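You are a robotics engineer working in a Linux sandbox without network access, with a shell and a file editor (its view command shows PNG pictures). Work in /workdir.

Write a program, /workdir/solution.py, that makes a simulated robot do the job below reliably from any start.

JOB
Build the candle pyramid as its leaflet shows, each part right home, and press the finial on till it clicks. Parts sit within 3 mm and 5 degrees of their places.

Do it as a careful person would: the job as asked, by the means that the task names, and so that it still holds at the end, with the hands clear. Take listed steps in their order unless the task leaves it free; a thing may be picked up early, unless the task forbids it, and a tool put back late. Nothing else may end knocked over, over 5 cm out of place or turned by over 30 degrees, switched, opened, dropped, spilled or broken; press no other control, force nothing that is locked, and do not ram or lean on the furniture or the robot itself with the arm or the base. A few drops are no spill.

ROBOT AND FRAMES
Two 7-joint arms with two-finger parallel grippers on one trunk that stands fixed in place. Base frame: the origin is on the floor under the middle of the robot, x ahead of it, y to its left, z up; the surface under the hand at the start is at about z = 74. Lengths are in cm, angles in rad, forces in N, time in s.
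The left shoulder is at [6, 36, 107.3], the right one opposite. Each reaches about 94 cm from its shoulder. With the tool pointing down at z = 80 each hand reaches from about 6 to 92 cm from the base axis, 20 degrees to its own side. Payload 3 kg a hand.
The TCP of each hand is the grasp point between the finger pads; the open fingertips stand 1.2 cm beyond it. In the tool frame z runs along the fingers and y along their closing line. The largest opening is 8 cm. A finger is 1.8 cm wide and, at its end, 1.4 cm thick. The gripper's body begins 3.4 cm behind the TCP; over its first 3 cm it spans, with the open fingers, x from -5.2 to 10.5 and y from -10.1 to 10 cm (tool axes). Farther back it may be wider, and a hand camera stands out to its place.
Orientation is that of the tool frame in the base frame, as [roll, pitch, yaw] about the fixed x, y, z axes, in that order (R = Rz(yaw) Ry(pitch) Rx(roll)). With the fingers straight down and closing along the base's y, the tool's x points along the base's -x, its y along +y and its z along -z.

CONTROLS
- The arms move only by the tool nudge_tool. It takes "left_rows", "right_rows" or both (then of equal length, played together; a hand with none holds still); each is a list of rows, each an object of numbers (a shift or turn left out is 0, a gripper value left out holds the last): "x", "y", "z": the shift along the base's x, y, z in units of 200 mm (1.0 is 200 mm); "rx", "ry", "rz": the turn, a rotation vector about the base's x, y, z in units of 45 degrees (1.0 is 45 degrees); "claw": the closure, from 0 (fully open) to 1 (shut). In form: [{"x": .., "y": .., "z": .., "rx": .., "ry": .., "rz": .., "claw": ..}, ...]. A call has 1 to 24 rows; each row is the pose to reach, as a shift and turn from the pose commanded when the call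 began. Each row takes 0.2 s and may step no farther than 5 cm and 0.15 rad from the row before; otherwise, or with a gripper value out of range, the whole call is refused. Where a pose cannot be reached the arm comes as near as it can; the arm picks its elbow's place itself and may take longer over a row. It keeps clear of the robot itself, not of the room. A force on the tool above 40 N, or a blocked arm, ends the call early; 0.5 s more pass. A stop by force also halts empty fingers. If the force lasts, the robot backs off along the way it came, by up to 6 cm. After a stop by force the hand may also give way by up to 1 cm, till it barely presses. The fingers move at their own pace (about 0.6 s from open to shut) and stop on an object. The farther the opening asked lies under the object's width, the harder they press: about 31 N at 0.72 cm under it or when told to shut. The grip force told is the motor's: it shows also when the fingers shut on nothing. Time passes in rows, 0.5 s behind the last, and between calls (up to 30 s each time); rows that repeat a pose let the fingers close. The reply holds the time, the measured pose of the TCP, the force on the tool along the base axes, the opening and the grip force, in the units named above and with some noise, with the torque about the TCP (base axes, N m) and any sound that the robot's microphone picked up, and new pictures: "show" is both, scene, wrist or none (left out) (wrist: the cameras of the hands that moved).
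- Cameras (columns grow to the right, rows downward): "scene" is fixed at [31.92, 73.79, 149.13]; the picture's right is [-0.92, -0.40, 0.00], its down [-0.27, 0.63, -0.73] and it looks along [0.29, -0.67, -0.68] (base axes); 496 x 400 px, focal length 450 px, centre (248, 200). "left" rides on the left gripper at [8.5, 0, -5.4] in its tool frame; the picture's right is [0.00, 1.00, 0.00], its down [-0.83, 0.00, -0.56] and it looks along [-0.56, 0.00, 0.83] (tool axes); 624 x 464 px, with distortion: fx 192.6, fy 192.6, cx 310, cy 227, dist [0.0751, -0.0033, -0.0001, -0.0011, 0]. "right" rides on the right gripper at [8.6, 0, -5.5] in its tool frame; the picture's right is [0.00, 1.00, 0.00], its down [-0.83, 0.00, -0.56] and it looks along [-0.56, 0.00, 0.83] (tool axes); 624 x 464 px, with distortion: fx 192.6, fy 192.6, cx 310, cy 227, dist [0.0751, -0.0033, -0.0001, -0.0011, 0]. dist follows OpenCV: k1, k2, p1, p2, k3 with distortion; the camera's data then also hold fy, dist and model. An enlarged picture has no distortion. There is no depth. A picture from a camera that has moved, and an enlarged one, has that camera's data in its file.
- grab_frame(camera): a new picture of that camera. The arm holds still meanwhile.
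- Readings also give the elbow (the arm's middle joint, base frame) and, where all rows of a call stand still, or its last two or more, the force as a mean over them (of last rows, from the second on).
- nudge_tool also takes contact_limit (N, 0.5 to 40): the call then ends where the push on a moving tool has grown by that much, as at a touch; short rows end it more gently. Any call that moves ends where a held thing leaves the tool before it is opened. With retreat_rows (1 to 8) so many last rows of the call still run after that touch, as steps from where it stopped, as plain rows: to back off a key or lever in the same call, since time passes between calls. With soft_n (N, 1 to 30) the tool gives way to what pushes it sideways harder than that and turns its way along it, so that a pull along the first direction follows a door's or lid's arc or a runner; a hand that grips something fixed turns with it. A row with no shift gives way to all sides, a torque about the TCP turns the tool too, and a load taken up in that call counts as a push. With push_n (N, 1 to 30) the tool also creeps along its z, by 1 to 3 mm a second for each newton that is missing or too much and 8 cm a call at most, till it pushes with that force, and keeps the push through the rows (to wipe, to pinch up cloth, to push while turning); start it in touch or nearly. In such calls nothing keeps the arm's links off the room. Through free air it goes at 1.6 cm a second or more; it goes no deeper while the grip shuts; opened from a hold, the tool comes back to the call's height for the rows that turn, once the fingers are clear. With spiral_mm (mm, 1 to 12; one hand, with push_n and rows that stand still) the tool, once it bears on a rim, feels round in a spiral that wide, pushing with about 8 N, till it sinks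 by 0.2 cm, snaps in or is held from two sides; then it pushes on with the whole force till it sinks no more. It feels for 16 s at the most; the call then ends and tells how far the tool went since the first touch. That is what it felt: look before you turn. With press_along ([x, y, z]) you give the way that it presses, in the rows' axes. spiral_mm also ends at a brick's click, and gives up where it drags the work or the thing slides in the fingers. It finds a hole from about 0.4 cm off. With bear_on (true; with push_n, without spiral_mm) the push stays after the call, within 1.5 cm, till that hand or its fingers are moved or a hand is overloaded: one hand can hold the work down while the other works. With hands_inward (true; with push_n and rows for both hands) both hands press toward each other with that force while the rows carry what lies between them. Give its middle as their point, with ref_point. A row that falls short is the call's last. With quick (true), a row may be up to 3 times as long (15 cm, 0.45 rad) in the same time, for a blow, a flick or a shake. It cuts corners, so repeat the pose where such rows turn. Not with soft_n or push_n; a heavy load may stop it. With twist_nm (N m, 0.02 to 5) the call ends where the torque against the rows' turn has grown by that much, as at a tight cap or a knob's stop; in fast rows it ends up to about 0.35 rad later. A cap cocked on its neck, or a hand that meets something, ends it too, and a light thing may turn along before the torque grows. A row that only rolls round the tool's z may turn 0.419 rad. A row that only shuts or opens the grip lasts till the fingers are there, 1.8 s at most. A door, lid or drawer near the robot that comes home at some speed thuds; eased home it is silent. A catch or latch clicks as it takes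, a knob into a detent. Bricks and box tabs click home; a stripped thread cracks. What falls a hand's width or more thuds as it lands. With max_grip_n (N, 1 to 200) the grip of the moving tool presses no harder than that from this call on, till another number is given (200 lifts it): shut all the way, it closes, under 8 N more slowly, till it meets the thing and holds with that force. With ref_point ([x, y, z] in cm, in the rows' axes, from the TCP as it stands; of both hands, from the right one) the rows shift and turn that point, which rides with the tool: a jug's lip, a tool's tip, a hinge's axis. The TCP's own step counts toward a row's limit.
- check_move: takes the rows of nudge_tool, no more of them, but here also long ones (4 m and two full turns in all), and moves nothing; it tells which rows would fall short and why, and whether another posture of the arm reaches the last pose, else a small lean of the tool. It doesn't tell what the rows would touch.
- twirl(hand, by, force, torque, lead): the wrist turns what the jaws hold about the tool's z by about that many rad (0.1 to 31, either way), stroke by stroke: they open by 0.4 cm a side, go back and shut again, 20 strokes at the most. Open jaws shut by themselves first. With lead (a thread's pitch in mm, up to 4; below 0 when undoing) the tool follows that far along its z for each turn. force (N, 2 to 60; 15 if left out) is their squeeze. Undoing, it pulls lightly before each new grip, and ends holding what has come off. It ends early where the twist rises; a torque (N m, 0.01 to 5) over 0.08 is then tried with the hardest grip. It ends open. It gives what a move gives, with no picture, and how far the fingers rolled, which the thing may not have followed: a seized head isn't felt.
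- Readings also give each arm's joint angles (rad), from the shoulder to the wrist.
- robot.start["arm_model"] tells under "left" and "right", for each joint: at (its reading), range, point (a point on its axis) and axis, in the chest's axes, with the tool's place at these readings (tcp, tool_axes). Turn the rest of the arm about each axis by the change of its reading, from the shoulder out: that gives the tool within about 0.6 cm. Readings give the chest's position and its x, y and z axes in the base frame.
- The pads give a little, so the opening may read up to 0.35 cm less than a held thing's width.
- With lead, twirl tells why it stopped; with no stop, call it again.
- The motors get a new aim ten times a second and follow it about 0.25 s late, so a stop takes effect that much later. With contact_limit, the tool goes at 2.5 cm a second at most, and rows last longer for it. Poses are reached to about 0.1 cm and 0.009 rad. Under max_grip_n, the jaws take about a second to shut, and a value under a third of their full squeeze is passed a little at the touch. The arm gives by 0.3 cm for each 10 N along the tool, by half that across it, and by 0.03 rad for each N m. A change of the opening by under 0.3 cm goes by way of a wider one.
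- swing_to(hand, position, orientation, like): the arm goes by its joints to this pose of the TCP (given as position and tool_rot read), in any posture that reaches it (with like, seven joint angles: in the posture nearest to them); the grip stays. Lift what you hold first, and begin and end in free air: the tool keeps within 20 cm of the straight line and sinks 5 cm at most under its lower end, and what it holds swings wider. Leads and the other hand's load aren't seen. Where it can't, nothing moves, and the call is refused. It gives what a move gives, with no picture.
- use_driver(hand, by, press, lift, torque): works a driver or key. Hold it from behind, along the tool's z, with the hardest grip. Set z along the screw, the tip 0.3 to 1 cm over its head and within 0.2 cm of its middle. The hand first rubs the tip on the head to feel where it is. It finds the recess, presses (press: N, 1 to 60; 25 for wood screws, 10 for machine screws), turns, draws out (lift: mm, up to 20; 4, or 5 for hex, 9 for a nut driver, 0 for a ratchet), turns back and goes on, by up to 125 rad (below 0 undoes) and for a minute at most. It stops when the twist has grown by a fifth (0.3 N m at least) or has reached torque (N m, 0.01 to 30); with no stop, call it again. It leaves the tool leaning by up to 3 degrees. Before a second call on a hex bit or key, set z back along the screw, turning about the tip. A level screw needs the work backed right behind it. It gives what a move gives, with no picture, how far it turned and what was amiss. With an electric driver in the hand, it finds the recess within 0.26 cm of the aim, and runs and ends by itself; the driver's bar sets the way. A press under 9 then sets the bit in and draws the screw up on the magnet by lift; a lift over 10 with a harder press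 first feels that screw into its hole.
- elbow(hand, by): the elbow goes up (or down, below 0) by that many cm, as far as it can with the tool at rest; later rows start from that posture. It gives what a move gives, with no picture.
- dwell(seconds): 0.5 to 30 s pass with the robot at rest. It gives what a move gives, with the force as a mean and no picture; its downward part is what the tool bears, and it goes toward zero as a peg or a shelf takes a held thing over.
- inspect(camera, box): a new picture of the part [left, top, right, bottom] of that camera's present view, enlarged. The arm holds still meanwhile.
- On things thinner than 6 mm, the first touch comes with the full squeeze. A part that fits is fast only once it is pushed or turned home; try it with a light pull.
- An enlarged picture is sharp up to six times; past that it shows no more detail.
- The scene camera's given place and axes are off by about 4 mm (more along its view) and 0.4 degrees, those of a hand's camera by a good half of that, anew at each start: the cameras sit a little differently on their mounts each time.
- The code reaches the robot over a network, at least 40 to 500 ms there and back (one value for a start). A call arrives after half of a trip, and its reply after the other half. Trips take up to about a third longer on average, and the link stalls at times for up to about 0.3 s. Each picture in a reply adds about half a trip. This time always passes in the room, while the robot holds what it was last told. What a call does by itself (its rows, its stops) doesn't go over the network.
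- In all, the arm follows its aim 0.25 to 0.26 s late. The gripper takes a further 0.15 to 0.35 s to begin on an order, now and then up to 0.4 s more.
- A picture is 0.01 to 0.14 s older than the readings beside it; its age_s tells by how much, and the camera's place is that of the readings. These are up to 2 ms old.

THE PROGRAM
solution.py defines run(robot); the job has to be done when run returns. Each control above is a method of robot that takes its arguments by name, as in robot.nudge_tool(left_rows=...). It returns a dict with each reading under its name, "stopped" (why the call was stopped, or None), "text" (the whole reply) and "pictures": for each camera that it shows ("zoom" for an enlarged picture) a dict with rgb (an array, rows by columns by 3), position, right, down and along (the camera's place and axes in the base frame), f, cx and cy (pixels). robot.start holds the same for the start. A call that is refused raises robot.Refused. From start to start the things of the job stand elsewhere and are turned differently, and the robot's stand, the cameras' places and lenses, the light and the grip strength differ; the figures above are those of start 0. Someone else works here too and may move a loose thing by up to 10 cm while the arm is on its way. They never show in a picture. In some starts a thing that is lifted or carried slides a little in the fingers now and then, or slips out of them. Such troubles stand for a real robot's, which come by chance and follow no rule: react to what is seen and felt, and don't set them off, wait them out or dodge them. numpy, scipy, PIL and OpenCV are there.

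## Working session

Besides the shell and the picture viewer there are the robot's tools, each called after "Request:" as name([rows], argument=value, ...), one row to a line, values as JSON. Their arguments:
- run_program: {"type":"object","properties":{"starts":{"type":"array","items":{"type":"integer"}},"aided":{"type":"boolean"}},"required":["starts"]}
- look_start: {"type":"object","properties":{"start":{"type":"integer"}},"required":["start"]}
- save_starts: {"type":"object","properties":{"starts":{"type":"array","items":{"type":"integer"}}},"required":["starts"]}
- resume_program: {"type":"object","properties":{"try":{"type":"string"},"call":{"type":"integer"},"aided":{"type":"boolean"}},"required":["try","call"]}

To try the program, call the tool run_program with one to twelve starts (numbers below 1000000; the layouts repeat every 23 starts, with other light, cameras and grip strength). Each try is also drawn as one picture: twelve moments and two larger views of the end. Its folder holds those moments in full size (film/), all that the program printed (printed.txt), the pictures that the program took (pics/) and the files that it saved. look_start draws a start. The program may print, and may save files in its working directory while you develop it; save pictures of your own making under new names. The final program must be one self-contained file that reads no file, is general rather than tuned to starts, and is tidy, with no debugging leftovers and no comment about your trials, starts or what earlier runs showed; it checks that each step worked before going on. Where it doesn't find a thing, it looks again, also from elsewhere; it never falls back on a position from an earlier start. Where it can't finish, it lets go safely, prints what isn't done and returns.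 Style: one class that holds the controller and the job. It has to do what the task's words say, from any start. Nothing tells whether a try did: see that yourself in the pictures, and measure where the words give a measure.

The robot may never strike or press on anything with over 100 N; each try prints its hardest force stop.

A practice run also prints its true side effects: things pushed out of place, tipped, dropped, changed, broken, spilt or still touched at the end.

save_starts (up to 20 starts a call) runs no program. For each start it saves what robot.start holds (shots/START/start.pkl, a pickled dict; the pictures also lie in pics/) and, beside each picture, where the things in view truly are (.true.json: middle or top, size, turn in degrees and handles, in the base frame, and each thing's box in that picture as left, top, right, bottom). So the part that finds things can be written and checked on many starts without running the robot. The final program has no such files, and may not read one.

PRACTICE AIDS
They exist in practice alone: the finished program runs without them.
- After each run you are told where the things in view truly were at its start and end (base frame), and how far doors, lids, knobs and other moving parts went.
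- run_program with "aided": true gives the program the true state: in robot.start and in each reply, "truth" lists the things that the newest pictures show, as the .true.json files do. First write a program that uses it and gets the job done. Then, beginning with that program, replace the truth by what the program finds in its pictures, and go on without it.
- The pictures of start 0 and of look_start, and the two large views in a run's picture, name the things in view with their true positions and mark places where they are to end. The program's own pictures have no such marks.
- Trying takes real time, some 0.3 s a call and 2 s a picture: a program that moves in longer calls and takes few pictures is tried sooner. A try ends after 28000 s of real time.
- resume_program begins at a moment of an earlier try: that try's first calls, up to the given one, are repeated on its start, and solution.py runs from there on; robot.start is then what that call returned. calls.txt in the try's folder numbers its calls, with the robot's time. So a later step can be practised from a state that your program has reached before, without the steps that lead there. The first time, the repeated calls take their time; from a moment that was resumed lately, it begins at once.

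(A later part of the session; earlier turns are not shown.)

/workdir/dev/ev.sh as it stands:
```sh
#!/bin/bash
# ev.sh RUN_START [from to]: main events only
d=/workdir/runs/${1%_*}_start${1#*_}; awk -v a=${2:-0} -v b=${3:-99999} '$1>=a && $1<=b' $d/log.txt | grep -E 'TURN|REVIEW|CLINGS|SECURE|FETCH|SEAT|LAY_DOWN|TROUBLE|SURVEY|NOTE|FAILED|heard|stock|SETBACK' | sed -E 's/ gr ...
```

Request:
run_program(starts=[180,173,184,185,186,187,188,190,191,192,193,194])

```text
start 180: the program ran to its end; ended at 1339 s after 706 calls; force stops 0; side effects: none; picture: runs/031_start180/film.png
truly, at the start (base frame, cm): pyramid base middle [75.8, 11.4, 76.6], turned 2.0 degrees; turntable middle [68.4, 44.2, 83.4], turned 92.0 degrees; wooden fir tree middle [52.1, 45.5, 77.0], turned -97.0 degrees; wooden toadstool middle [63.5, 29.6, 77.2], turned 100.0 degrees; wooden acorn middle [56.3, 33.9, 77.5], turned -139.0 degrees; candle middle [82.6, 46.4, 78.1], turned -91.0 degrees; candle middle [82.5, 40.9, 78.1], turned -91.0 degrees; candle middle [82.4, 35.4, 78.1], turned -91.0 degrees; candle middle [82.3, 29.9, 78.1], turned -91.0 degrees; turned pillar middle [69.8, 30.1, 81.9], turned -91.0 degrees; turned pillar middle [75.8, 30.0, 81.9], turned -91.0 degrees; bridge bar middle [77.9, -34.5, 75.3], turned -94.0 degrees; vane hub middle [54.8, -23.5, 75.8], turned 167.0 degrees; vane middle [55.8, -13.0, 76.7], turned -90.0 degrees; vane middle [61.0, -13.0, 76.7], turned -90.0 degrees; vane middle [66.2, -13.0, 76.7], turned -90.0 degrees
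truly, at the end (base frame, cm): pyramid base middle [75.8, 11.4, 76.6], turned 2.0 degrees; turntable middle [75.8, 11.4, 84.9], turned 138.0 degrees; wooden fir tree middle [78.5, 14.3, 80.2], turned -55.0 degrees; wooden toadstool middle [72.0, 12.2, 79.5], turned 23.0 degrees; wooden acorn middle [77.1, 7.6, 79.8], turned -147.0 degrees; candle middle [81.6, 5.0, 79.6], turned -176.0 degrees; candle middle [70.0, 17.8, 79.6], turned -70.0 degrees; candle middle [70.5, 4.6, 79.6], turned 63.0 degrees; candle middle [81.1, 18.1, 79.6], turned -58.0 degrees; turned pillar middle [83.6, 11.7, 81.7], turned 46.0 degrees; turned pillar middle [68.0, 11.1, 81.7], turned -49.0 degrees; bridge bar middle [75.8, 11.4, 87.9], turned -178.0 degrees; vane hub middle [75.8, 11.4, 91.4], turned 79.0 degrees; vane middle [70.5, 16.0, 92.3], turned 139.0 degrees; vane middle [81.2, 6.8, 92.3], turned -41.0 degrees; vane middle [77.1, 18.3, 92.3], turned 79.0 degrees
The pyramid is built.
t 1339 cpu 176

start 173: the program ran to its end; ended at 1582 s after 840 calls; force stops 0; side effects: none; picture: runs/031_start173/film.png
truly, at the start (base frame, cm): pyramid base middle [72.8, 13.0, 76.6], turned -180.0 degrees; turntable middle [75.5, 47.5, 83.4], turned -90.0 degrees; wooden fir tree middle [56.8, 39.9, 77.0], turned -118.0 degrees; wooden toadstool middle [92.8, 37.5, 76.3], turned -156.0 degrees; wooden acorn middle [64.3, 51.4, 77.5], turned 97.0 degrees; candle middle [86.0, 51.0, 78.1], turned -90.0 degrees; candle middle [86.0, 45.5, 78.1], turned -90.0 degrees; candle middle [86.0, 40.0, 78.1], turned -90.0 degrees; candle middle [86.0, 34.5, 78.1], turned -90.0 degrees; turned pillar middle [73.5, 34.5, 81.9], turned -90.0 degrees; turned pillar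 middle [79.5, 34.5, 81.9], turned -90.0 degrees; bridge bar middle [77.4, -25.6, 75.5], turned -110.0 degrees; vane hub middle [66.8, -33.3, 74.9], turned -38.0 degrees; vane middle [61.5, -7.2, 76.7], turned -90.0 degrees; vane middle [66.7, -7.2, 76.7], turned -90.0 degrees; vane middle [71.9, -7.3, 76.7], turned -90.0 degrees
truly, at the end (base frame, cm): pyramid base middle [72.0, 13.3, 76.6], turned -178.0 degrees; turntable middle [72.0, 13.3, 84.9], turned -75.0 degrees; wooden fir tree middle [74.9, 10.4, 80.2], turned 176.0 degrees; wooden toadstool middle [73.0, 17.1, 79.5], turned 120.0 degrees; wooden acorn middle [68.1, 12.3, 79.8], turned -103.0 degrees; candle middle [77.8, 6.9, 79.6], turned 15.0 degrees; candle middle [66.6, 6.5, 79.6], turned -89.0 degrees; candle middle [66.2, 19.7, 79.6], turned -172.0 degrees; candle middle [77.3, 20.0, 79.6], turned 173.0 degrees; turned pillar middle [64.2, 13.1, 81.7], turned 12.0 degrees; turned pillar middle [79.8, 13.5, 81.7], turned -151.0 degrees; bridge bar middle [72.0, 13.3, 87.9], turned 2.0 degrees; vane hub middle [72.0, 13.3, 91.4], turned 165.0 degrees; vane middle [76.9, 18.3, 92.3], turned 45.0 degrees; vane middle [65.2, 15.1, 92.3], turned 165.0 degrees; vane middle [67.0, 8.3, 92.3], turned -135.0 degrees
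Setback: the toadstool is not where it was expected
Setback: the toadstool is not where it was expected
The pyramid is built.
t 1582 cpu 440

start 184: the program ran to its end; ended at 1249 s after 697 calls; force stops 0; side effects: none; picture: runs/031_start184/film.png
truly, at the start (base frame, cm): pyramid base middle [66.0, 10.0, 76.6], turned -90.0 degrees; turntable middle [64.7, 42.2, 83.4], turned -71.0 degrees; wooden fir tree middle [63.1, 23.9, 77.0], turned -2.0 degrees; wooden toadstool middle [49.3, 40.0, 77.2], turned 90.0 degrees; wooden acorn middle [51.1, 17.4, 76.6], turned 68.0 degrees; candle middle [77.3, 46.9, 78.1], turned -93.0 degrees; candle middle [77.0, 41.4, 78.1], turned -93.0 degrees; candle middle [76.6, 35.9, 78.1], turned -93.0 degrees; candle middle [76.3, 30.4, 78.1], turned -93.0 degrees; turned pillar middle [63.8, 31.2, 81.9], turned -93.0 degrees; turned pillar middle [69.8, 30.8, 81.9], turned -93.0 degrees; bridge bar middle [73.9, -27.9, 75.6], turned 132.0 degrees; vane hub middle [60.1, -41.6, 74.9], turned 46.0 degrees; vane middle [46.1, -18.8, 75.1], turned -138.0 degrees; vane middle [56.2, -12.5, 76.7], turned -90.0 degrees; vane middle [71.8, -12.4, 75.6], turned 156.0 degrees
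truly, at the end (base frame, cm): pyramid base middle [66.0, 10.0, 76.6], turned -90.0 degrees; turntable middle [66.0, 10.0, 84.9], turned 120.0 degrees; wooden fir tree middle [66.0, 6.1, 80.2], turned 13.0 degrees; wooden toadstool middle [69.5, 12.0, 79.5], turned 87.0 degrees; wooden acorn middle [62.5, 12.0, 79.8], turned 61.0 degrees; candle middle [59.4, 15.5, 79.6], turned 108.0 degrees; candle middle [59.4, 4.5, 79.6], turned -60.0 degrees; candle middle [72.6, 15.5, 79.6], turned 30.0 degrees; candle middle [72.6, 4.5, 79.6], turned -48.0 degrees; turned pillar middle [66.0, 2.2, 81.7], turned 66.0 degrees; turned pillar middle [66.0, 17.8, 81.7], turned -103.0 degrees; bridge bar middle [66.0, 10.1, 87.9], turned 90.0 degrees; vane hub middle [66.0, 10.0, 91.4], turned -121.0 degrees; vane middle [69.6, 16.0, 92.6], turned 59.0 degrees; vane middle [73.0, 9.9, 92.3], turned -1.0 degrees; vane middle [69.4, 3.9, 92.0], turned -61.0 degrees
Setback: no grip brings the vane home
Setback: no grip brings the vane home
Setback: no grip brings the vane home
CUT stuck
t 1249 cpu 314

start 185: the program ran to its end; ended at 917 s after 628 calls; force stops 0; side effects: none; picture: runs/031_start185/film.png
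truly, at the start (base frame, cm): pyramid base middle [67.2, 9.6, 76.6], turned -91.0 degrees; turntable middle [63.4, 39.3, 83.4], turned -95.0 degrees; wooden fir tree middle [47.1, 49.6, 77.0], turned -73.0 degrees; wooden toadstool middle [49.7, 17.2, 76.3], turned -28.0 degrees; wooden acorn middle [52.3, 10.3, 76.6], turned 67.0 degrees; candle middle [79.0, 46.7, 78.1], turned -92.0 degrees; candle middle [78.9, 41.2, 78.1], turned -92.0 degrees; candle middle [78.7, 35.7, 78.1], turned -92.0 degrees; candle middle [78.6, 30.2, 78.1], turned -92.0 degrees; turned pillar middle [66.1, 30.6, 81.9], turned -92.0 degrees; turned pillar middle [72.1, 30.4, 81.9], turned -92.0 degrees; bridge bar middle [70.7, -23.8, 75.6], turned 3.0 degrees; vane hub middle [57.1, -25.8, 75.8], turned -174.0 degrees; vane middle [51.6, -12.3, 76.7], turned -87.0 degrees; vane middle [56.8, -12.0, 76.7], turned -87.0 degrees; vane middle [61.9, -11.7, 76.7], turned -87.0 degrees
truly, at the end (base frame, cm): pyramid base middle [67.2, 9.6, 76.6], turned -91.0 degrees; turntable middle [67.2, 9.6, 84.9], turned -136.0 degrees; wooden fir tree middle [71.1, 10.6, 80.2], turned -166.0 degrees; wooden toadstool middle [64.5, 12.5, 79.5], turned 30.0 degrees; wooden acorn middle [66.1, 5.8, 79.8], turned 41.0 degrees; candle middle [60.7, 15.3, 79.6], turned 179.0 degrees; candle middle [60.5, 4.2, 79.6], turned -121.0 degrees; candle middle [73.9, 15.1, 79.6], turned 26.0 degrees; candle middle [73.6, 4.0, 79.6], turned -32.0 degrees; turned pillar middle [67.0, 1.8, 81.7], turned 31.0 degrees; turned pillar middle [67.4, 17.4, 81.7], turned -138.0 degrees; bridge bar middle [67.2, 9.6, 87.9], turned 89.0 degrees; vane hub middle [67.2, 9.7, 91.4], turned 14.0 degrees; vane middle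 [69.2, 16.4, 92.3], turned 74.0 degrees; vane middle [74.0, 11.3, 92.3], turned 14.0 degrees; vane middle [72.1, 4.6, 92.3], turned -46.0 degrees
The pyramid is built.
t 917 cpu 124

start 186: the program ran to its end; ended at 1016 s after 673 calls; force stops 0; side effects: none; picture: runs/031_start186/film.png
truly, at the start (base frame, cm): pyramid base middle [64.7, 9.3, 76.6], turned -169.0 degrees; turntable middle [93.3, 25.8, 82.5], turned 150.0 degrees; wooden fir tree middle [45.1, 31.9, 77.0], turned 121.0 degrees; wooden toadstool middle [64.5, 38.1, 77.2], turned 115.0 degrees; wooden acorn middle [69.8, 40.0, 77.5], turned -37.0 degrees; candle middle [76.0, 46.0, 78.1], turned -90.0 degrees; candle middle [76.0, 40.5, 78.1], turned -90.0 degrees; candle middle [76.0, 35.0, 78.1], turned -90.0 degrees; candle middle [76.0, 29.5, 78.1], turned -90.0 degrees; turned pillar middle [63.5, 29.5, 81.9], turned -90.0 degrees; turned pillar middle [69.5, 29.5, 81.9], turned -90.0 degrees; bridge bar middle [72.9, -32.9, 75.3], turned 143.0 degrees; vane hub middle [54.7, -36.3, 74.9], turned 50.0 degrees; vane middle [51.0, -12.5, 76.7], turned -90.0 degrees; vane middle [56.2, -12.5, 76.7], turned -90.0 degrees; vane middle [61.4, -12.5, 76.7], turned -90.0 degrees
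truly, at the end (base frame, cm): pyramid base middle [64.7, 9.3, 76.6], turned -169.0 degrees; turntable middle [64.7, 9.4, 84.9], turned -50.0 degrees; wooden fir tree middle [61.6, 6.8, 80.2], turned -163.0 degrees; wooden toadstool middle [68.5, 8.0, 79.5], turned 33.0 degrees; wooden acorn middle [64.0, 13.3, 79.8], turned -123.0 degrees; candle middle [58.1, 14.8, 79.6], turned 177.0 degrees; candle middle [71.4, 3.8, 79.6], turned 161.0 degrees; candle middle [60.4, 1.8, 79.6], turned -62.0 degrees; candle middle [68.9, 16.9, 79.6], turned -80.0 degrees; turned pillar middle [72.4, 10.8, 81.7], turned -96.0 degrees; turned pillar middle [57.1, 7.9, 81.7], turned 148.0 degrees; bridge bar middle [64.7, 9.4, 87.9], turned 10.0 degrees; vane hub middle [64.7, 9.4, 91.4], turned -122.0 degrees; vane middle [61.0, 3.4, 92.3], turned -122.0 degrees; vane middle [68.4, 15.3, 92.3], turned 58.0 degrees; vane middle [57.7, 9.6, 92.3], turned 178.0 degrees
The pyramid is built.
t 1016 cpu 157

start 187: the program ran to its end; ended at 1332 s after 772 calls; force stops 0; side effects: none; picture: runs/031_start187/film.png
truly, at the start (base frame, cm): pyramid base middle [66.2, 6.3, 76.6], turned -83.0 degrees; turntable middle [65.5, 37.5, 83.4], turned -90.0 degrees; wooden fir tree middle [52.6, 44.7, 77.9], turned 31.0 degrees; wooden toadstool middle [83.6, 35.8, 75.3], turned 114.0 degrees; wooden acorn middle [56.3, 22.8, 77.5], turned 116.0 degrees; candle middle [76.0, 41.0, 78.1], turned -90.0 degrees; candle middle [76.0, 35.5, 78.1], turned -90.0 degrees; candle middle [76.0, 30.0, 78.1], turned -90.0 degrees; candle middle [76.0, 24.5, 78.1], turned -90.0 degrees; turned pillar middle [63.5, 24.5, 81.9], turned -90.0 degrees; turned pillar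 middle [69.5, 24.5, 81.9], turned -90.0 degrees; bridge bar middle [69.5, -30.0, 75.6], turned 0.0 degrees; vane hub middle [66.3, -46.4, 74.9], turned -124.0 degrees; vane middle [48.4, -2.0, 74.7], turned -73.0 degrees; vane middle [56.2, -17.5, 76.7], turned -90.0 degrees; vane middle [61.4, -17.5, 76.7], turned -90.0 degrees
truly, at the end (base frame, cm): pyramid base middle [66.2, 6.3, 76.6], turned -83.0 degrees; turntable middle [66.2, 6.3, 84.9], turned 113.0 degrees; wooden fir tree middle [63.0, 8.8, 80.2], turned 141.0 degrees; wooden toadstool middle [65.7, 2.3, 79.5], turned -131.0 degrees; wooden acorn middle [69.9, 7.8, 79.8], turned -29.0 degrees; candle middle [58.9, 11.0, 79.6], turned 143.0 degrees; candle middle [71.9, 12.6, 79.6], turned -53.0 degrees; candle middle [60.4, 0.0, 79.6], turned 87.0 degrees; candle middle [73.4, 1.7, 79.6], turned -25.0 degrees; turned pillar middle [65.2, 14.1, 81.7], turned 142.0 degrees; turned pillar middle [67.2, -1.4, 81.7], turned 42.0 degrees; bridge bar middle [66.2, 6.3, 87.9], turned 97.0 degrees; vane hub middle [66.2, 6.3, 91.4], turned 54.0 degrees; vane middle [69.1, -0.1, 92.3], turned -66.0 degrees; vane middle [62.1, 0.7, 92.3], turned -126.0 degrees; vane middle [70.3, 12.0, 92.3], turned 54.0 degrees
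Setback: the toadstool slipped out of the fingers
Setback: the vane is not where it was expected
The pyramid is built.
t 1332 cpu 544

start 188: the program ran to its end; ended at 1570 s after 780 calls; force stops 0; side effects: none; picture: runs/031_start188/film.png
truly, at the start (base frame, cm): pyramid base middle [70.4, 8.8, 76.6], turned -86.0 degrees; turntable middle [65.6, 43.1, 83.4], turned -14.0 degrees; wooden fir tree middle [54.9, 32.8, 77.9], turned 13.0 degrees; wooden toadstool middle [87.2, 34.5, 76.3], turned 76.0 degrees; wooden acorn middle [90.4, 25.9, 76.6], turned 58.0 degrees; candle middle [81.0, 46.0, 78.1], turned -90.0 degrees; candle middle [81.0, 40.5, 78.1], turned -90.0 degrees; candle middle [81.0, 35.0, 78.1], turned -90.0 degrees; candle middle [81.0, 29.5, 78.1], turned -90.0 degrees; turned pillar middle [68.5, 29.5, 81.9], turned -90.0 degrees; turned pillar middle [74.5, 29.5, 81.9], turned -90.0 degrees; bridge bar middle [75.7, -24.8, 75.6], turned 21.0 degrees; vane hub middle [61.1, -35.4, 74.9], turned -142.0 degrees; vane middle [55.5, -16.6, 75.6], turned -92.0 degrees; vane middle [61.2, -12.5, 76.7], turned -90.0 degrees; vane middle [50.8, 16.5, 74.7], turned 69.0 degrees
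truly, at the end (base frame, cm): pyramid base middle [70.4, 8.8, 76.6], turned -87.0 degrees; turntable middle [70.4, 8.7, 84.9], turned -145.0 degrees; wooden fir tree middle [68.7, 5.1, 80.2], turned 18.0 degrees; wooden toadstool middle [74.4, 9.1, 79.5], turned -130.0 degrees; wooden acorn middle [68.2, 12.0, 79.8], turned -81.0 degrees; candle middle [77.3, 3.7, 79.6], turned 122.0 degrees; candle middle [63.5, 13.9, 79.6], turned -90.0 degrees; candle middle [76.7, 14.7, 79.6], turned 46.0 degrees; candle middle [64.1, 2.9, 79.6], turned 168.0 degrees; turned pillar middle [70.9, 1.0, 81.7], turned -107.0 degrees; turned pillar middle [69.9, 16.6, 81.7], turned -116.0 degrees; bridge bar middle [70.4, 8.7, 87.9], turned 93.0 degrees; vane hub middle [70.4, 8.7, 91.4], turned 136.0 degrees; vane middle [63.7, 6.8, 92.3], turned -164.0 degrees; vane middle [68.8, 1.9, 92.3], turned -104.0 degrees; vane middle [72.1, 15.6, 92.3], turned 76.0 degrees
The pyramid is built.
t 1570 cpu 285

start 190: the program ran to its end; ended at 1365 s after 758 calls; force stops 0; side effects: none; picture: runs/031_start190/film.png
truly, at the start (base frame, cm): pyramid base middle [62.8, 15.6, 76.6], turned -178.0 degrees; turntable middle [70.5, 47.5, 83.4], turned -90.0 degrees; wooden fir tree middle [72.2, 60.6, 77.0], turned -120.0 degrees; wooden toadstool middle [91.2, 54.7, 76.3], turned 97.0 degrees; wooden acorn middle [57.4, 41.5, 77.5], turned 132.0 degrees; candle middle [81.0, 51.0, 78.1], turned -90.0 degrees; candle middle [81.0, 45.5, 78.1], turned -90.0 degrees; candle middle [81.0, 40.0, 78.1], turned -90.0 degrees; candle middle [81.0, 34.5, 78.1], turned -90.0 degrees; turned pillar middle [68.5, 34.5, 81.9], turned -90.0 degrees; turned pillar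 middle [74.5, 34.5, 81.9], turned -90.0 degrees; bridge bar middle [78.6, -24.9, 75.6], turned 48.0 degrees; vane hub middle [54.6, -25.4, 75.7], turned 111.0 degrees; vane middle [56.0, -7.5, 76.7], turned -90.0 degrees; vane middle [63.1, -11.5, 75.6], turned 66.0 degrees; vane middle [91.3, 17.9, 74.7], turned -22.0 degrees
truly, at the end (base frame, cm): pyramid base middle [62.8, 15.6, 76.6], turned -178.0 degrees; turntable middle [62.8, 15.6, 84.9], turned -178.0 degrees; wooden fir tree middle [66.3, 13.7, 80.2], turned -81.0 degrees; wooden toadstool middle [62.7, 19.6, 79.5], turned -10.0 degrees; wooden acorn middle [59.4, 13.4, 79.8], turned -100.0 degrees; candle middle [68.2, 22.3, 79.6], turned -24.0 degrees; candle middle [57.0, 22.0, 79.6], turned -134.0 degrees; candle middle [57.5, 8.8, 79.6], turned 106.0 degrees; candle middle [68.5, 9.1, 79.6], turned -58.0 degrees; turned pillar middle [70.6, 15.8, 81.7], turned -119.0 degrees; turned pillar middle [55.0, 15.3, 81.7], turned 60.0 degrees; bridge bar middle [62.8, 15.6, 87.9], turned -178.0 degrees; vane hub middle [62.8, 15.6, 91.4], turned -103.0 degrees; vane middle [69.5, 17.6, 92.3], turned 17.0 degrees; vane middle [57.7, 20.4, 92.3], turned 137.0 degrees; vane middle [56.1, 13.5, 92.3], turned -163.0 degrees
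The pyramid is built.
t 1365 cpu 353

start 191: the program ran to its end; ended at 1320 s after 829 calls; force stops 0; side effects: none; picture: runs/031_start191/film.png
truly, at the start (base frame, cm): pyramid base middle [76.2, 1.7, 76.6], turned -87.0 degrees; turntable middle [69.9, 31.7, 83.4], turned -157.0 degrees; wooden fir tree middle [62.9, 46.3, 77.0], turned 55.0 degrees; wooden toadstool middle [59.1, 11.7, 75.3], turned 15.0 degrees; wooden acorn middle [60.0, 2.9, 76.6], turned 79.0 degrees; candle middle [86.0, 36.0, 78.1], turned -90.0 degrees; candle middle [86.0, 30.5, 78.1], turned -90.0 degrees; candle middle [86.0, 25.0, 78.1], turned -90.0 degrees; candle middle [86.0, 19.5, 78.1], turned -90.0 degrees; turned pillar middle [73.5, 19.5, 81.9], turned -90.0 degrees; turned pillar middle [79.5, 19.5, 81.9], turned -90.0 degrees; bridge bar middle [60.1, -40.5, 75.6], turned -91.0 degrees; vane hub middle [81.3, -48.7, 74.9], turned -42.0 degrees; vane middle [61.0, -22.5, 76.7], turned -90.0 degrees; vane middle [66.2, -22.5, 76.7], turned -90.0 degrees; vane middle [71.4, -22.5, 76.7], turned -90.0 degrees
truly, at the end (base frame, cm): pyramid base middle [76.2, 1.7, 76.6], turned -87.0 degrees; turntable middle [76.2, 1.7, 84.9], turned 2.0 degrees; wooden fir tree middle [72.6, 3.6, 80.2], turned -95.0 degrees; wooden toadstool middle [76.3, -2.3, 79.5], turned -102.0 degrees; wooden acorn middle [79.6, 3.8, 79.8], turned 103.0 degrees; candle middle [83.1, -3.5, 79.6], turned -72.0 degrees; candle middle [82.5, 7.6, 79.6], turned 139.0 degrees; candle middle [70.0, -4.2, 79.6], turned -15.0 degrees; candle middle [69.4, 6.9, 79.6], turned -117.0 degrees; turned pillar middle [75.8, 9.5, 81.7], turned -120.0 degrees; turned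 pillar middle [76.6, -6.1, 81.7], turned 65.0 degrees; bridge bar middle [76.2, 1.7, 87.9], turned -87.0 degrees; vane hub middle [76.1, 1.7, 91.4], turned 166.0 degrees; vane middle [81.0, 6.8, 92.3], turned 46.0 degrees; vane middle [83.0, 0.1, 92.3], turned -14.0 degrees; vane middle [69.3, 3.3, 92.3], turned 166.0 degrees
The pyramid is built.
t 1320 cpu 206

start 192: the program ran to its end; ended at 1286 s after 737 calls; force stops 1, the hardest at 40 N; side effects: none; picture: runs/031_start192/film.png
truly, at the start (base frame, cm): pyramid base middle [58.2, 5.9, 76.6], turned -88.0 degrees; turntable middle [61.1, 39.4, 83.4], turned 66.0 degrees; wooden fir tree middle [55.0, 20.6, 77.9], turned 8.0 degrees; wooden toadstool middle [84.2, 18.2, 76.3], turned -75.0 degrees; wooden acorn middle [43.3, 30.3, 76.6], turned 14.0 degrees; candle middle [76.0, 41.0, 78.1], turned -90.0 degrees; candle middle [76.0, 35.5, 78.1], turned -90.0 degrees; candle middle [76.0, 30.0, 78.1], turned -90.0 degrees; candle middle [76.0, 24.5, 78.1], turned -90.0 degrees; turned pillar middle [63.5, 24.5, 81.9], turned -90.0 degrees; turned pillar middle [69.5, 24.5, 81.9], turned -90.0 degrees; bridge bar middle [62.3, -39.4, 75.3], turned 72.0 degrees; vane hub middle [50.4, -32.1, 75.8], turned -78.0 degrees; vane middle [48.0, -19.4, 75.3], turned 105.0 degrees; vane middle [56.2, -17.5, 76.7], turned -90.0 degrees; vane middle [61.4, -17.5, 76.7], turned -90.0 degrees
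truly, at the end (base frame, cm): pyramid base middle [58.1, 5.9, 76.6], turned -89.0 degrees; turntable middle [58.1, 5.9, 84.9], turned 3.0 degrees; wooden fir tree middle [54.5, 7.7, 80.2], turned 19.0 degrees; wooden toadstool middle [58.3, 1.9, 79.5], turned 68.0 degrees; wooden acorn middle [61.5, 8.1, 79.8], turned -13.0 degrees; candle middle [51.4, 11.3, 79.6], turned 123.0 degrees; candle middle [51.7, 0.3, 79.6], turned -106.0 degrees; candle middle [64.6, 11.7, 79.6], turned 62.0 degrees; candle middle [64.9, 0.6, 79.6], turned -43.0 degrees; turned pillar middle [58.4, -1.8, 81.7], turned -25.0 degrees; turned pillar middle [57.9, 13.8, 81.7], turned -100.0 degrees; bridge bar middle [58.1, 6.0, 87.9], turned 92.0 degrees; vane hub middle [58.1, 5.9, 91.4], turned -61.0 degrees; vane middle [54.7, 12.0, 92.3], turned 119.0 degrees; vane middle [51.1, 6.0, 92.3], turned 179.0 degrees; vane middle [65.1, 5.7, 92.3], turned -1.0 degrees
The pyramid is built.
t 1286 cpu 203

start 193: the program ran to its end; ended at 1130 s after 709 calls; force stops 1, the hardest at 40 N; side effects: none; picture: runs/031_start193/film.png
truly, at the start (base frame, cm): pyramid base middle [66.0, 5.0, 76.6], turned -90.0 degrees; turntable middle [65.5, 37.5, 83.4], turned -90.0 degrees; wooden fir tree middle [56.4, 48.8, 77.0], turned 9.0 degrees; wooden toadstool middle [50.8, 8.2, 76.3], turned -74.0 degrees; wooden acorn middle [52.0, -4.4, 76.6], turned 88.0 degrees; candle middle [76.0, 41.0, 78.1], turned -90.0 degrees; candle middle [76.0, 35.5, 78.1], turned -90.0 degrees; candle middle [76.0, 30.0, 78.1], turned -90.0 degrees; candle middle [76.0, 24.5, 78.1], turned -90.0 degrees; turned pillar middle [63.5, 24.5, 81.9], turned -90.0 degrees; turned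 pillar middle [69.5, 24.5, 81.9], turned -90.0 degrees; bridge bar middle [67.1, -29.3, 75.6], turned 179.0 degrees; vane hub middle [48.6, -28.6, 75.8], turned 75.0 degrees; vane middle [85.1, 1.5, 74.7], turned 6.0 degrees; vane middle [56.2, -17.5, 76.7], turned -90.0 degrees; vane middle [61.4, -17.5, 76.7], turned -90.0 degrees
truly, at the end (base frame, cm): pyramid base middle [66.1, 5.0, 76.6], turned -90.0 degrees; turntable middle [66.1, 5.0, 84.9], turned -151.0 degrees; wooden fir tree middle [64.1, 8.4, 80.2], turned 147.0 degrees; wooden toadstool middle [64.0, 1.5, 79.5], turned 142.0 degrees; wooden acorn middle [70.1, 4.9, 79.8], turned 67.0 degrees; candle middle [59.5, 10.5, 79.6], turned 13.0 degrees; candle middle [59.5, -0.5, 79.6], turned 75.0 degrees; candle middle [72.7, -0.6, 79.6], turned -94.0 degrees; candle middle [72.7, 10.5, 79.6], turned -125.0 degrees; turned pillar middle [66.0, 12.8, 81.7], turned -104.0 degrees; turned pillar middle [66.1, -2.8, 81.7], turned 165.0 degrees; bridge bar middle [66.1, 5.0, 87.9], turned -90.0 degrees; vane hub middle [66.1, 5.0, 91.4], turned 149.0 degrees; vane middle [72.2, 8.4, 92.3], turned 29.0 degrees; vane middle [66.2, 12.0, 92.3], turned 89.0 degrees; vane middle [72.1, 1.4, 92.3], turned -31.0 degrees
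Setback: the vane slipped out of the fingers
The pyramid is built.
t 1130 cpu 161

start 194: the program ran to its end; ended at 1245 s after 762 calls; force stops 0; side effects: none; picture: runs/031_start194/film.png
truly, at the start (base frame, cm): pyramid base middle [66.0, 10.0, 76.6], turned -90.0 degrees; turntable middle [64.3, 43.6, 83.4], turned -2.0 degrees; wooden fir tree middle [49.4, 45.2, 77.9], turned -42.0 degrees; wooden toadstool middle [87.9, 37.1, 76.3], turned 75.0 degrees; wooden acorn middle [58.4, 33.0, 77.5], turned -150.0 degrees; candle middle [76.0, 46.0, 78.1], turned -90.0 degrees; candle middle [76.0, 40.5, 78.1], turned -90.0 degrees; candle middle [76.0, 35.0, 78.1], turned -90.0 degrees; candle middle [76.0, 29.5, 78.1], turned -90.0 degrees; turned pillar middle [63.5, 29.5, 81.9], turned -90.0 degrees; turned pillar middle [69.5, 29.5, 81.9], turned -90.0 degrees; bridge bar middle [69.5, -25.0, 75.6], turned 0.0 degrees; vane hub middle [51.3, -36.2, 74.9], turned 88.0 degrees; vane middle [66.3, -34.9, 74.7], turned -148.0 degrees; vane middle [45.3, 1.6, 74.5], turned -149.0 degrees; vane middle [61.4, -12.5, 76.7], turned -90.0 degrees
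truly, at the end (base frame, cm): pyramid base middle [66.0, 10.0, 76.6], turned -90.0 degrees; turntable middle [66.0, 10.0, 84.9], turned 87.0 degrees; wooden fir tree middle [70.0, 9.8, 80.2], turned -157.0 degrees; wooden toadstool middle [64.2, 13.6, 79.5], turned -42.0 degrees; wooden acorn middle [63.8, 6.6, 79.8], turned -69.0 degrees; candle middle [59.4, 15.6, 79.6], turned 178.0 degrees; candle middle [59.4, 4.5, 79.6], turned -72.0 degrees; candle middle [72.5, 4.5, 79.6], turned -87.0 degrees; candle middle [72.5, 15.6, 79.6], turned -55.0 degrees; turned pillar middle [66.0, 17.8, 81.7], turned 47.0 degrees; turned pillar middle [66.0, 2.2, 81.7], turned -130.0 degrees; bridge bar middle [66.0, 10.0, 87.9], turned 90.0 degrees; vane hub middle [66.0, 10.0, 91.4], turned -61.0 degrees; vane middle [73.0, 9.9, 92.3], turned -1.0 degrees; vane middle [69.7, 16.0, 92.3], turned 59.0 degrees; vane middle [69.4, 3.9, 92.3], turned -61.0 degrees
The pyramid is built.
t 1245 cpu 234
```

```bash
cd /workdir && dev/ev.sh 031_184 600 | head -90
```

```text
 611.1 SEAT bridge bar right cost 2.2 seat 0  goal (66.17 9.98 87.24 | 0.1 0.0 90.0)
 648.2   NOTE bridge bar 0 off [ 0.01  0.03 -0.  ] 0.2 deg
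 648.2 FETCH hub right cost 0.7 seat 0  goal (66.10 10.10 90.57 | -0.0 -0.0 134.9)
 668.7 SEAT hub right cost 0.0 seat 0  goal (66.10 10.10 90.57 | -0.0 0.0 -120.1)
 694.7   NOTE hub 0 off [-0.08  0.03  0.02] 0.5 deg
 694.7 FETCH finial right cost 17.7 seat None aside goal (58.79 -36.29 75.13 | 45.0 90.0 0.0)
 724.5 LAY_DOWN finial right cost 10.2 seat None aside goal (58.79 -36.29 75.13 | 45.0 90.0 0.0)
 738.9   CLINGS finial [0.17 0.11 0.62]
 745.8 FETCH vane right cost 4.4 seat 1  goal (67.15 8.24 92.34 | -0.3 0.2 -60.0)
 772.0 SEAT vane right cost 0.0 seat 5  goal (64.15 9.97 92.35 | -0.0 -0.3 180.0)
 796.1   NOTE vane 5 off [0. 0. 0.] 0.0 deg
 796.1 FETCH vane right cost 4.5 seat 3  goal (67.07 11.70 92.44 | -1.3 -1.2 59.5)
 819.1 LAY_DOWN vane right cost 10.3 seat None  goal (67.56 -37.64 75.28 | -37.0 8.0 0.0)
 839.1 FETCH vane left cost 1.8 seat 2  goal (68.05 9.96 92.46 | 0.4 -1.7 -0.5)
 860.9 SEAT vane left cost 1.2 seat 2  goal (68.05 9.96 92.46 | 0.4 -1.7 -0.5)
 884.7   NOTE vane 2 off [0. 0. 0.] 0.0 deg
 884.7 FETCH vane right cost 4.9 seat 0  goal (65.06 8.37 92.41 | 0.0 0.2 -120.3)
 904.9 SEAT vane right cost 4.0 seat 0  goal (65.06 8.37 92.41 | 0.0 0.2 -120.3)
 938.4   NOTE vane 0 off [0. 0. 0.] 0.0 deg
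 938.4 FETCH vane left cost 2.1 seat 3  goal (67.22 11.68 92.46 | -0.2 -0.9 58.3)
 962.7 SEAT vane left cost 4.0 seat 3  goal (67.22 11.68 92.46 | -0.2 -0.9 58.3)
 989.4   NOTE vane 3 off [0. 0. 0.] 0.0 deg
 989.4 FETCH vane right cost 4.3 seat 1  goal (67.03 8.30 92.37 | 0.8 0.3 -62.1)
1009.4 SEAT vane right cost 1.2 seat 1  goal (67.03 8.30 92.37 | 0.8 0.3 -62.1)
1043.3   NOTE vane 1 off [0. 0. 0.] 0.0 deg
1043.3 SETBACK ('no grip brings the vane home') 
1043.3 SURVEY
1107.5 REVIEW
1107.5 stock#233 missing []
1107.5 SETBACK ('no grip brings the vane home') 
1131.4 SURVEY
1182.5 REVIEW
1182.5 stock#257 missing []
1182.5 SETBACK ('no grip brings the vane home') 
1205.7 SURVEY
1249.2 REVIEW
1249.2 stock#281 missing []
1249.2 SETBACK ('no grip brings the vane home') 
```

View /workdir/runs/031_start184/film.png

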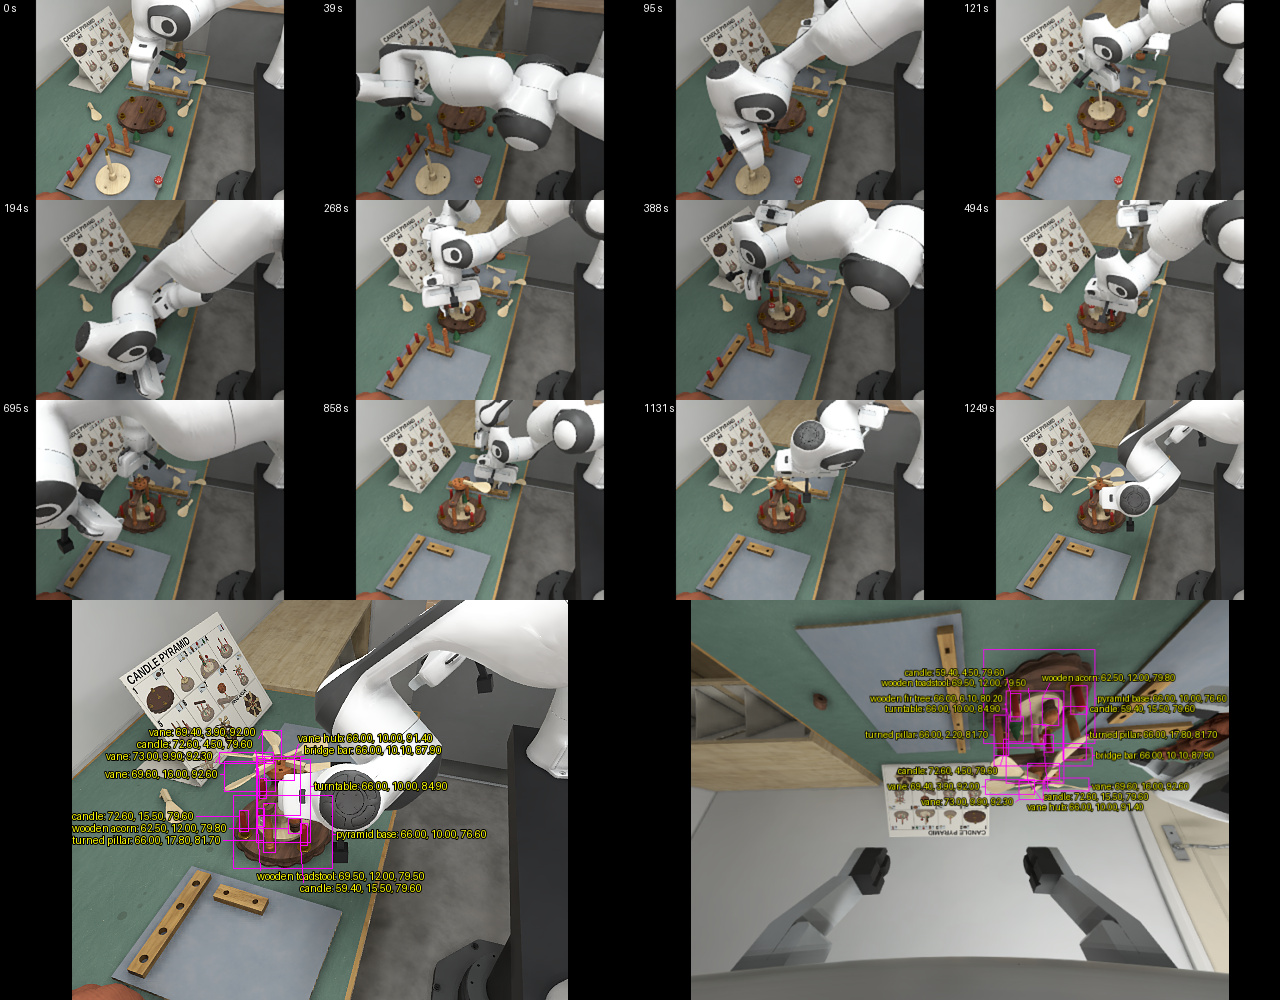

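```bash
cd /workdir && cat dev/t_plan.py; ls runs/031_start184/*.pkl; grep -A24 "stock#24 " runs/031_start184/log.txt | cut -c1-110 | grep -E "vane|leaf|base"; grep -A24 "stock#281 " runs/031_start184/log.txt | cut -c1-110 | grep -E "vane|leaf|base|fini"; ls -d runs/*_start{0,23,46,69,138,161,184} 2>/dev/null
```

```text
"""t_plan.py RUN record# : builder in the state of that record, for planning"""
exec(open('/workdir/dev/rp.py').read().split("if __name__")[0])
def state(r,n,lay=-1):
    d=records(r)[n]; d=dict(d,views=[]); b,_=restore(r,d)
    l=sorted(glob.glob(rundir(r)+'/lay*.pkl'))[lay]; x=pickle.load(open(l,'rb')); b.clutter=x['clutter']; b.table=x['table']; return b
def say(m): return 'inf' if m.cost==np.inf else '%s %s cost %.1f grip %s goal %s'%(m.thing.kind.name,m.arm.name,m.cost,show(m.grip.tool),show(m.goal) if hasattr(m,'goal') else '')
runs/031_start184/fits.pkl
runs/031_start184/lay1.pkl
runs/031_start184/lay2.pkl
runs/031_start184/lay3.pkl
runs/031_start184/lay4.pkl
  65.4 c33      base None (66.14 10.04 74.02 | 0.1 -0.0 90.0)
  65.4 c33      vane tray None (64.11 -17.51 73.99 | -0.1 0.1 -0.1)
  65.4 c33      leaflet None (89.04 -18.84 74.04 | 0.1 0.0 -3.6)
  65.4 c33      vane None (56.33 -7.55 76.83 | -0.1 3.4 -90.0)
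  65.4 c33      vane None (46.89 -3.71 75.29 | -36.4 8.1 72.4)
  65.4 c33      vane None (64.14 -27.09 76.14 | -36.3 7.5 170.6)
  65.4 c33      vane None (90.90 12.14 75.22 | -36.9 7.4 139.4)
  65.4 c33      vane None (76.52 -14.27 76.13 | -37.3 7.4 156.4)
  65.4 c33      vane None (49.76 -15.51 76.30 | -14.7 16.0 -138.2)
1249.2 c697      base None (66.15 10.02 73.98 | -0.0 -0.0 90.0)
1249.2 c697      vane tray None (64.13 -17.54 74.00 | -0.1 0.0 0.0)
1249.2 c697      leaflet None (89.02 -18.80 74.07 | 0.1 0.0 -3.6)
1249.2 c697      vane 2 (68.19 9.99 92.41 | 2.4 4.1 -0.9)
1249.2 c697      vane 5 (64.10 10.06 92.45 | -2.4 2.5 179.1)
1249.2 c697      vane 0 (65.09 8.22 92.38 | -1.1 5.1 -121.0)
1249.2 c697      vane None (97.16 8.10 75.20 | -36.7 8.2 137.1)
1249.2 c697      vane 1 (67.12 8.15 92.38 | -0.2 6.0 -60.6)
1249.2 c697      vane 3 (67.22 11.75 92.51 | 1.9 1.6 59.3)
1249.2 c697      finial None (58.71 -36.44 75.10 | -30.7 89.9 -75.9)
runs/003_start0
runs/004_start0
runs/005_start0
runs/009_start0
runs/010_start0
runs/011_start0
runs/012_start0
runs/013_start23
runs/024_start69
runs/027_start138
runs/028_start138
runs/029_start161
runs/031_start184
```

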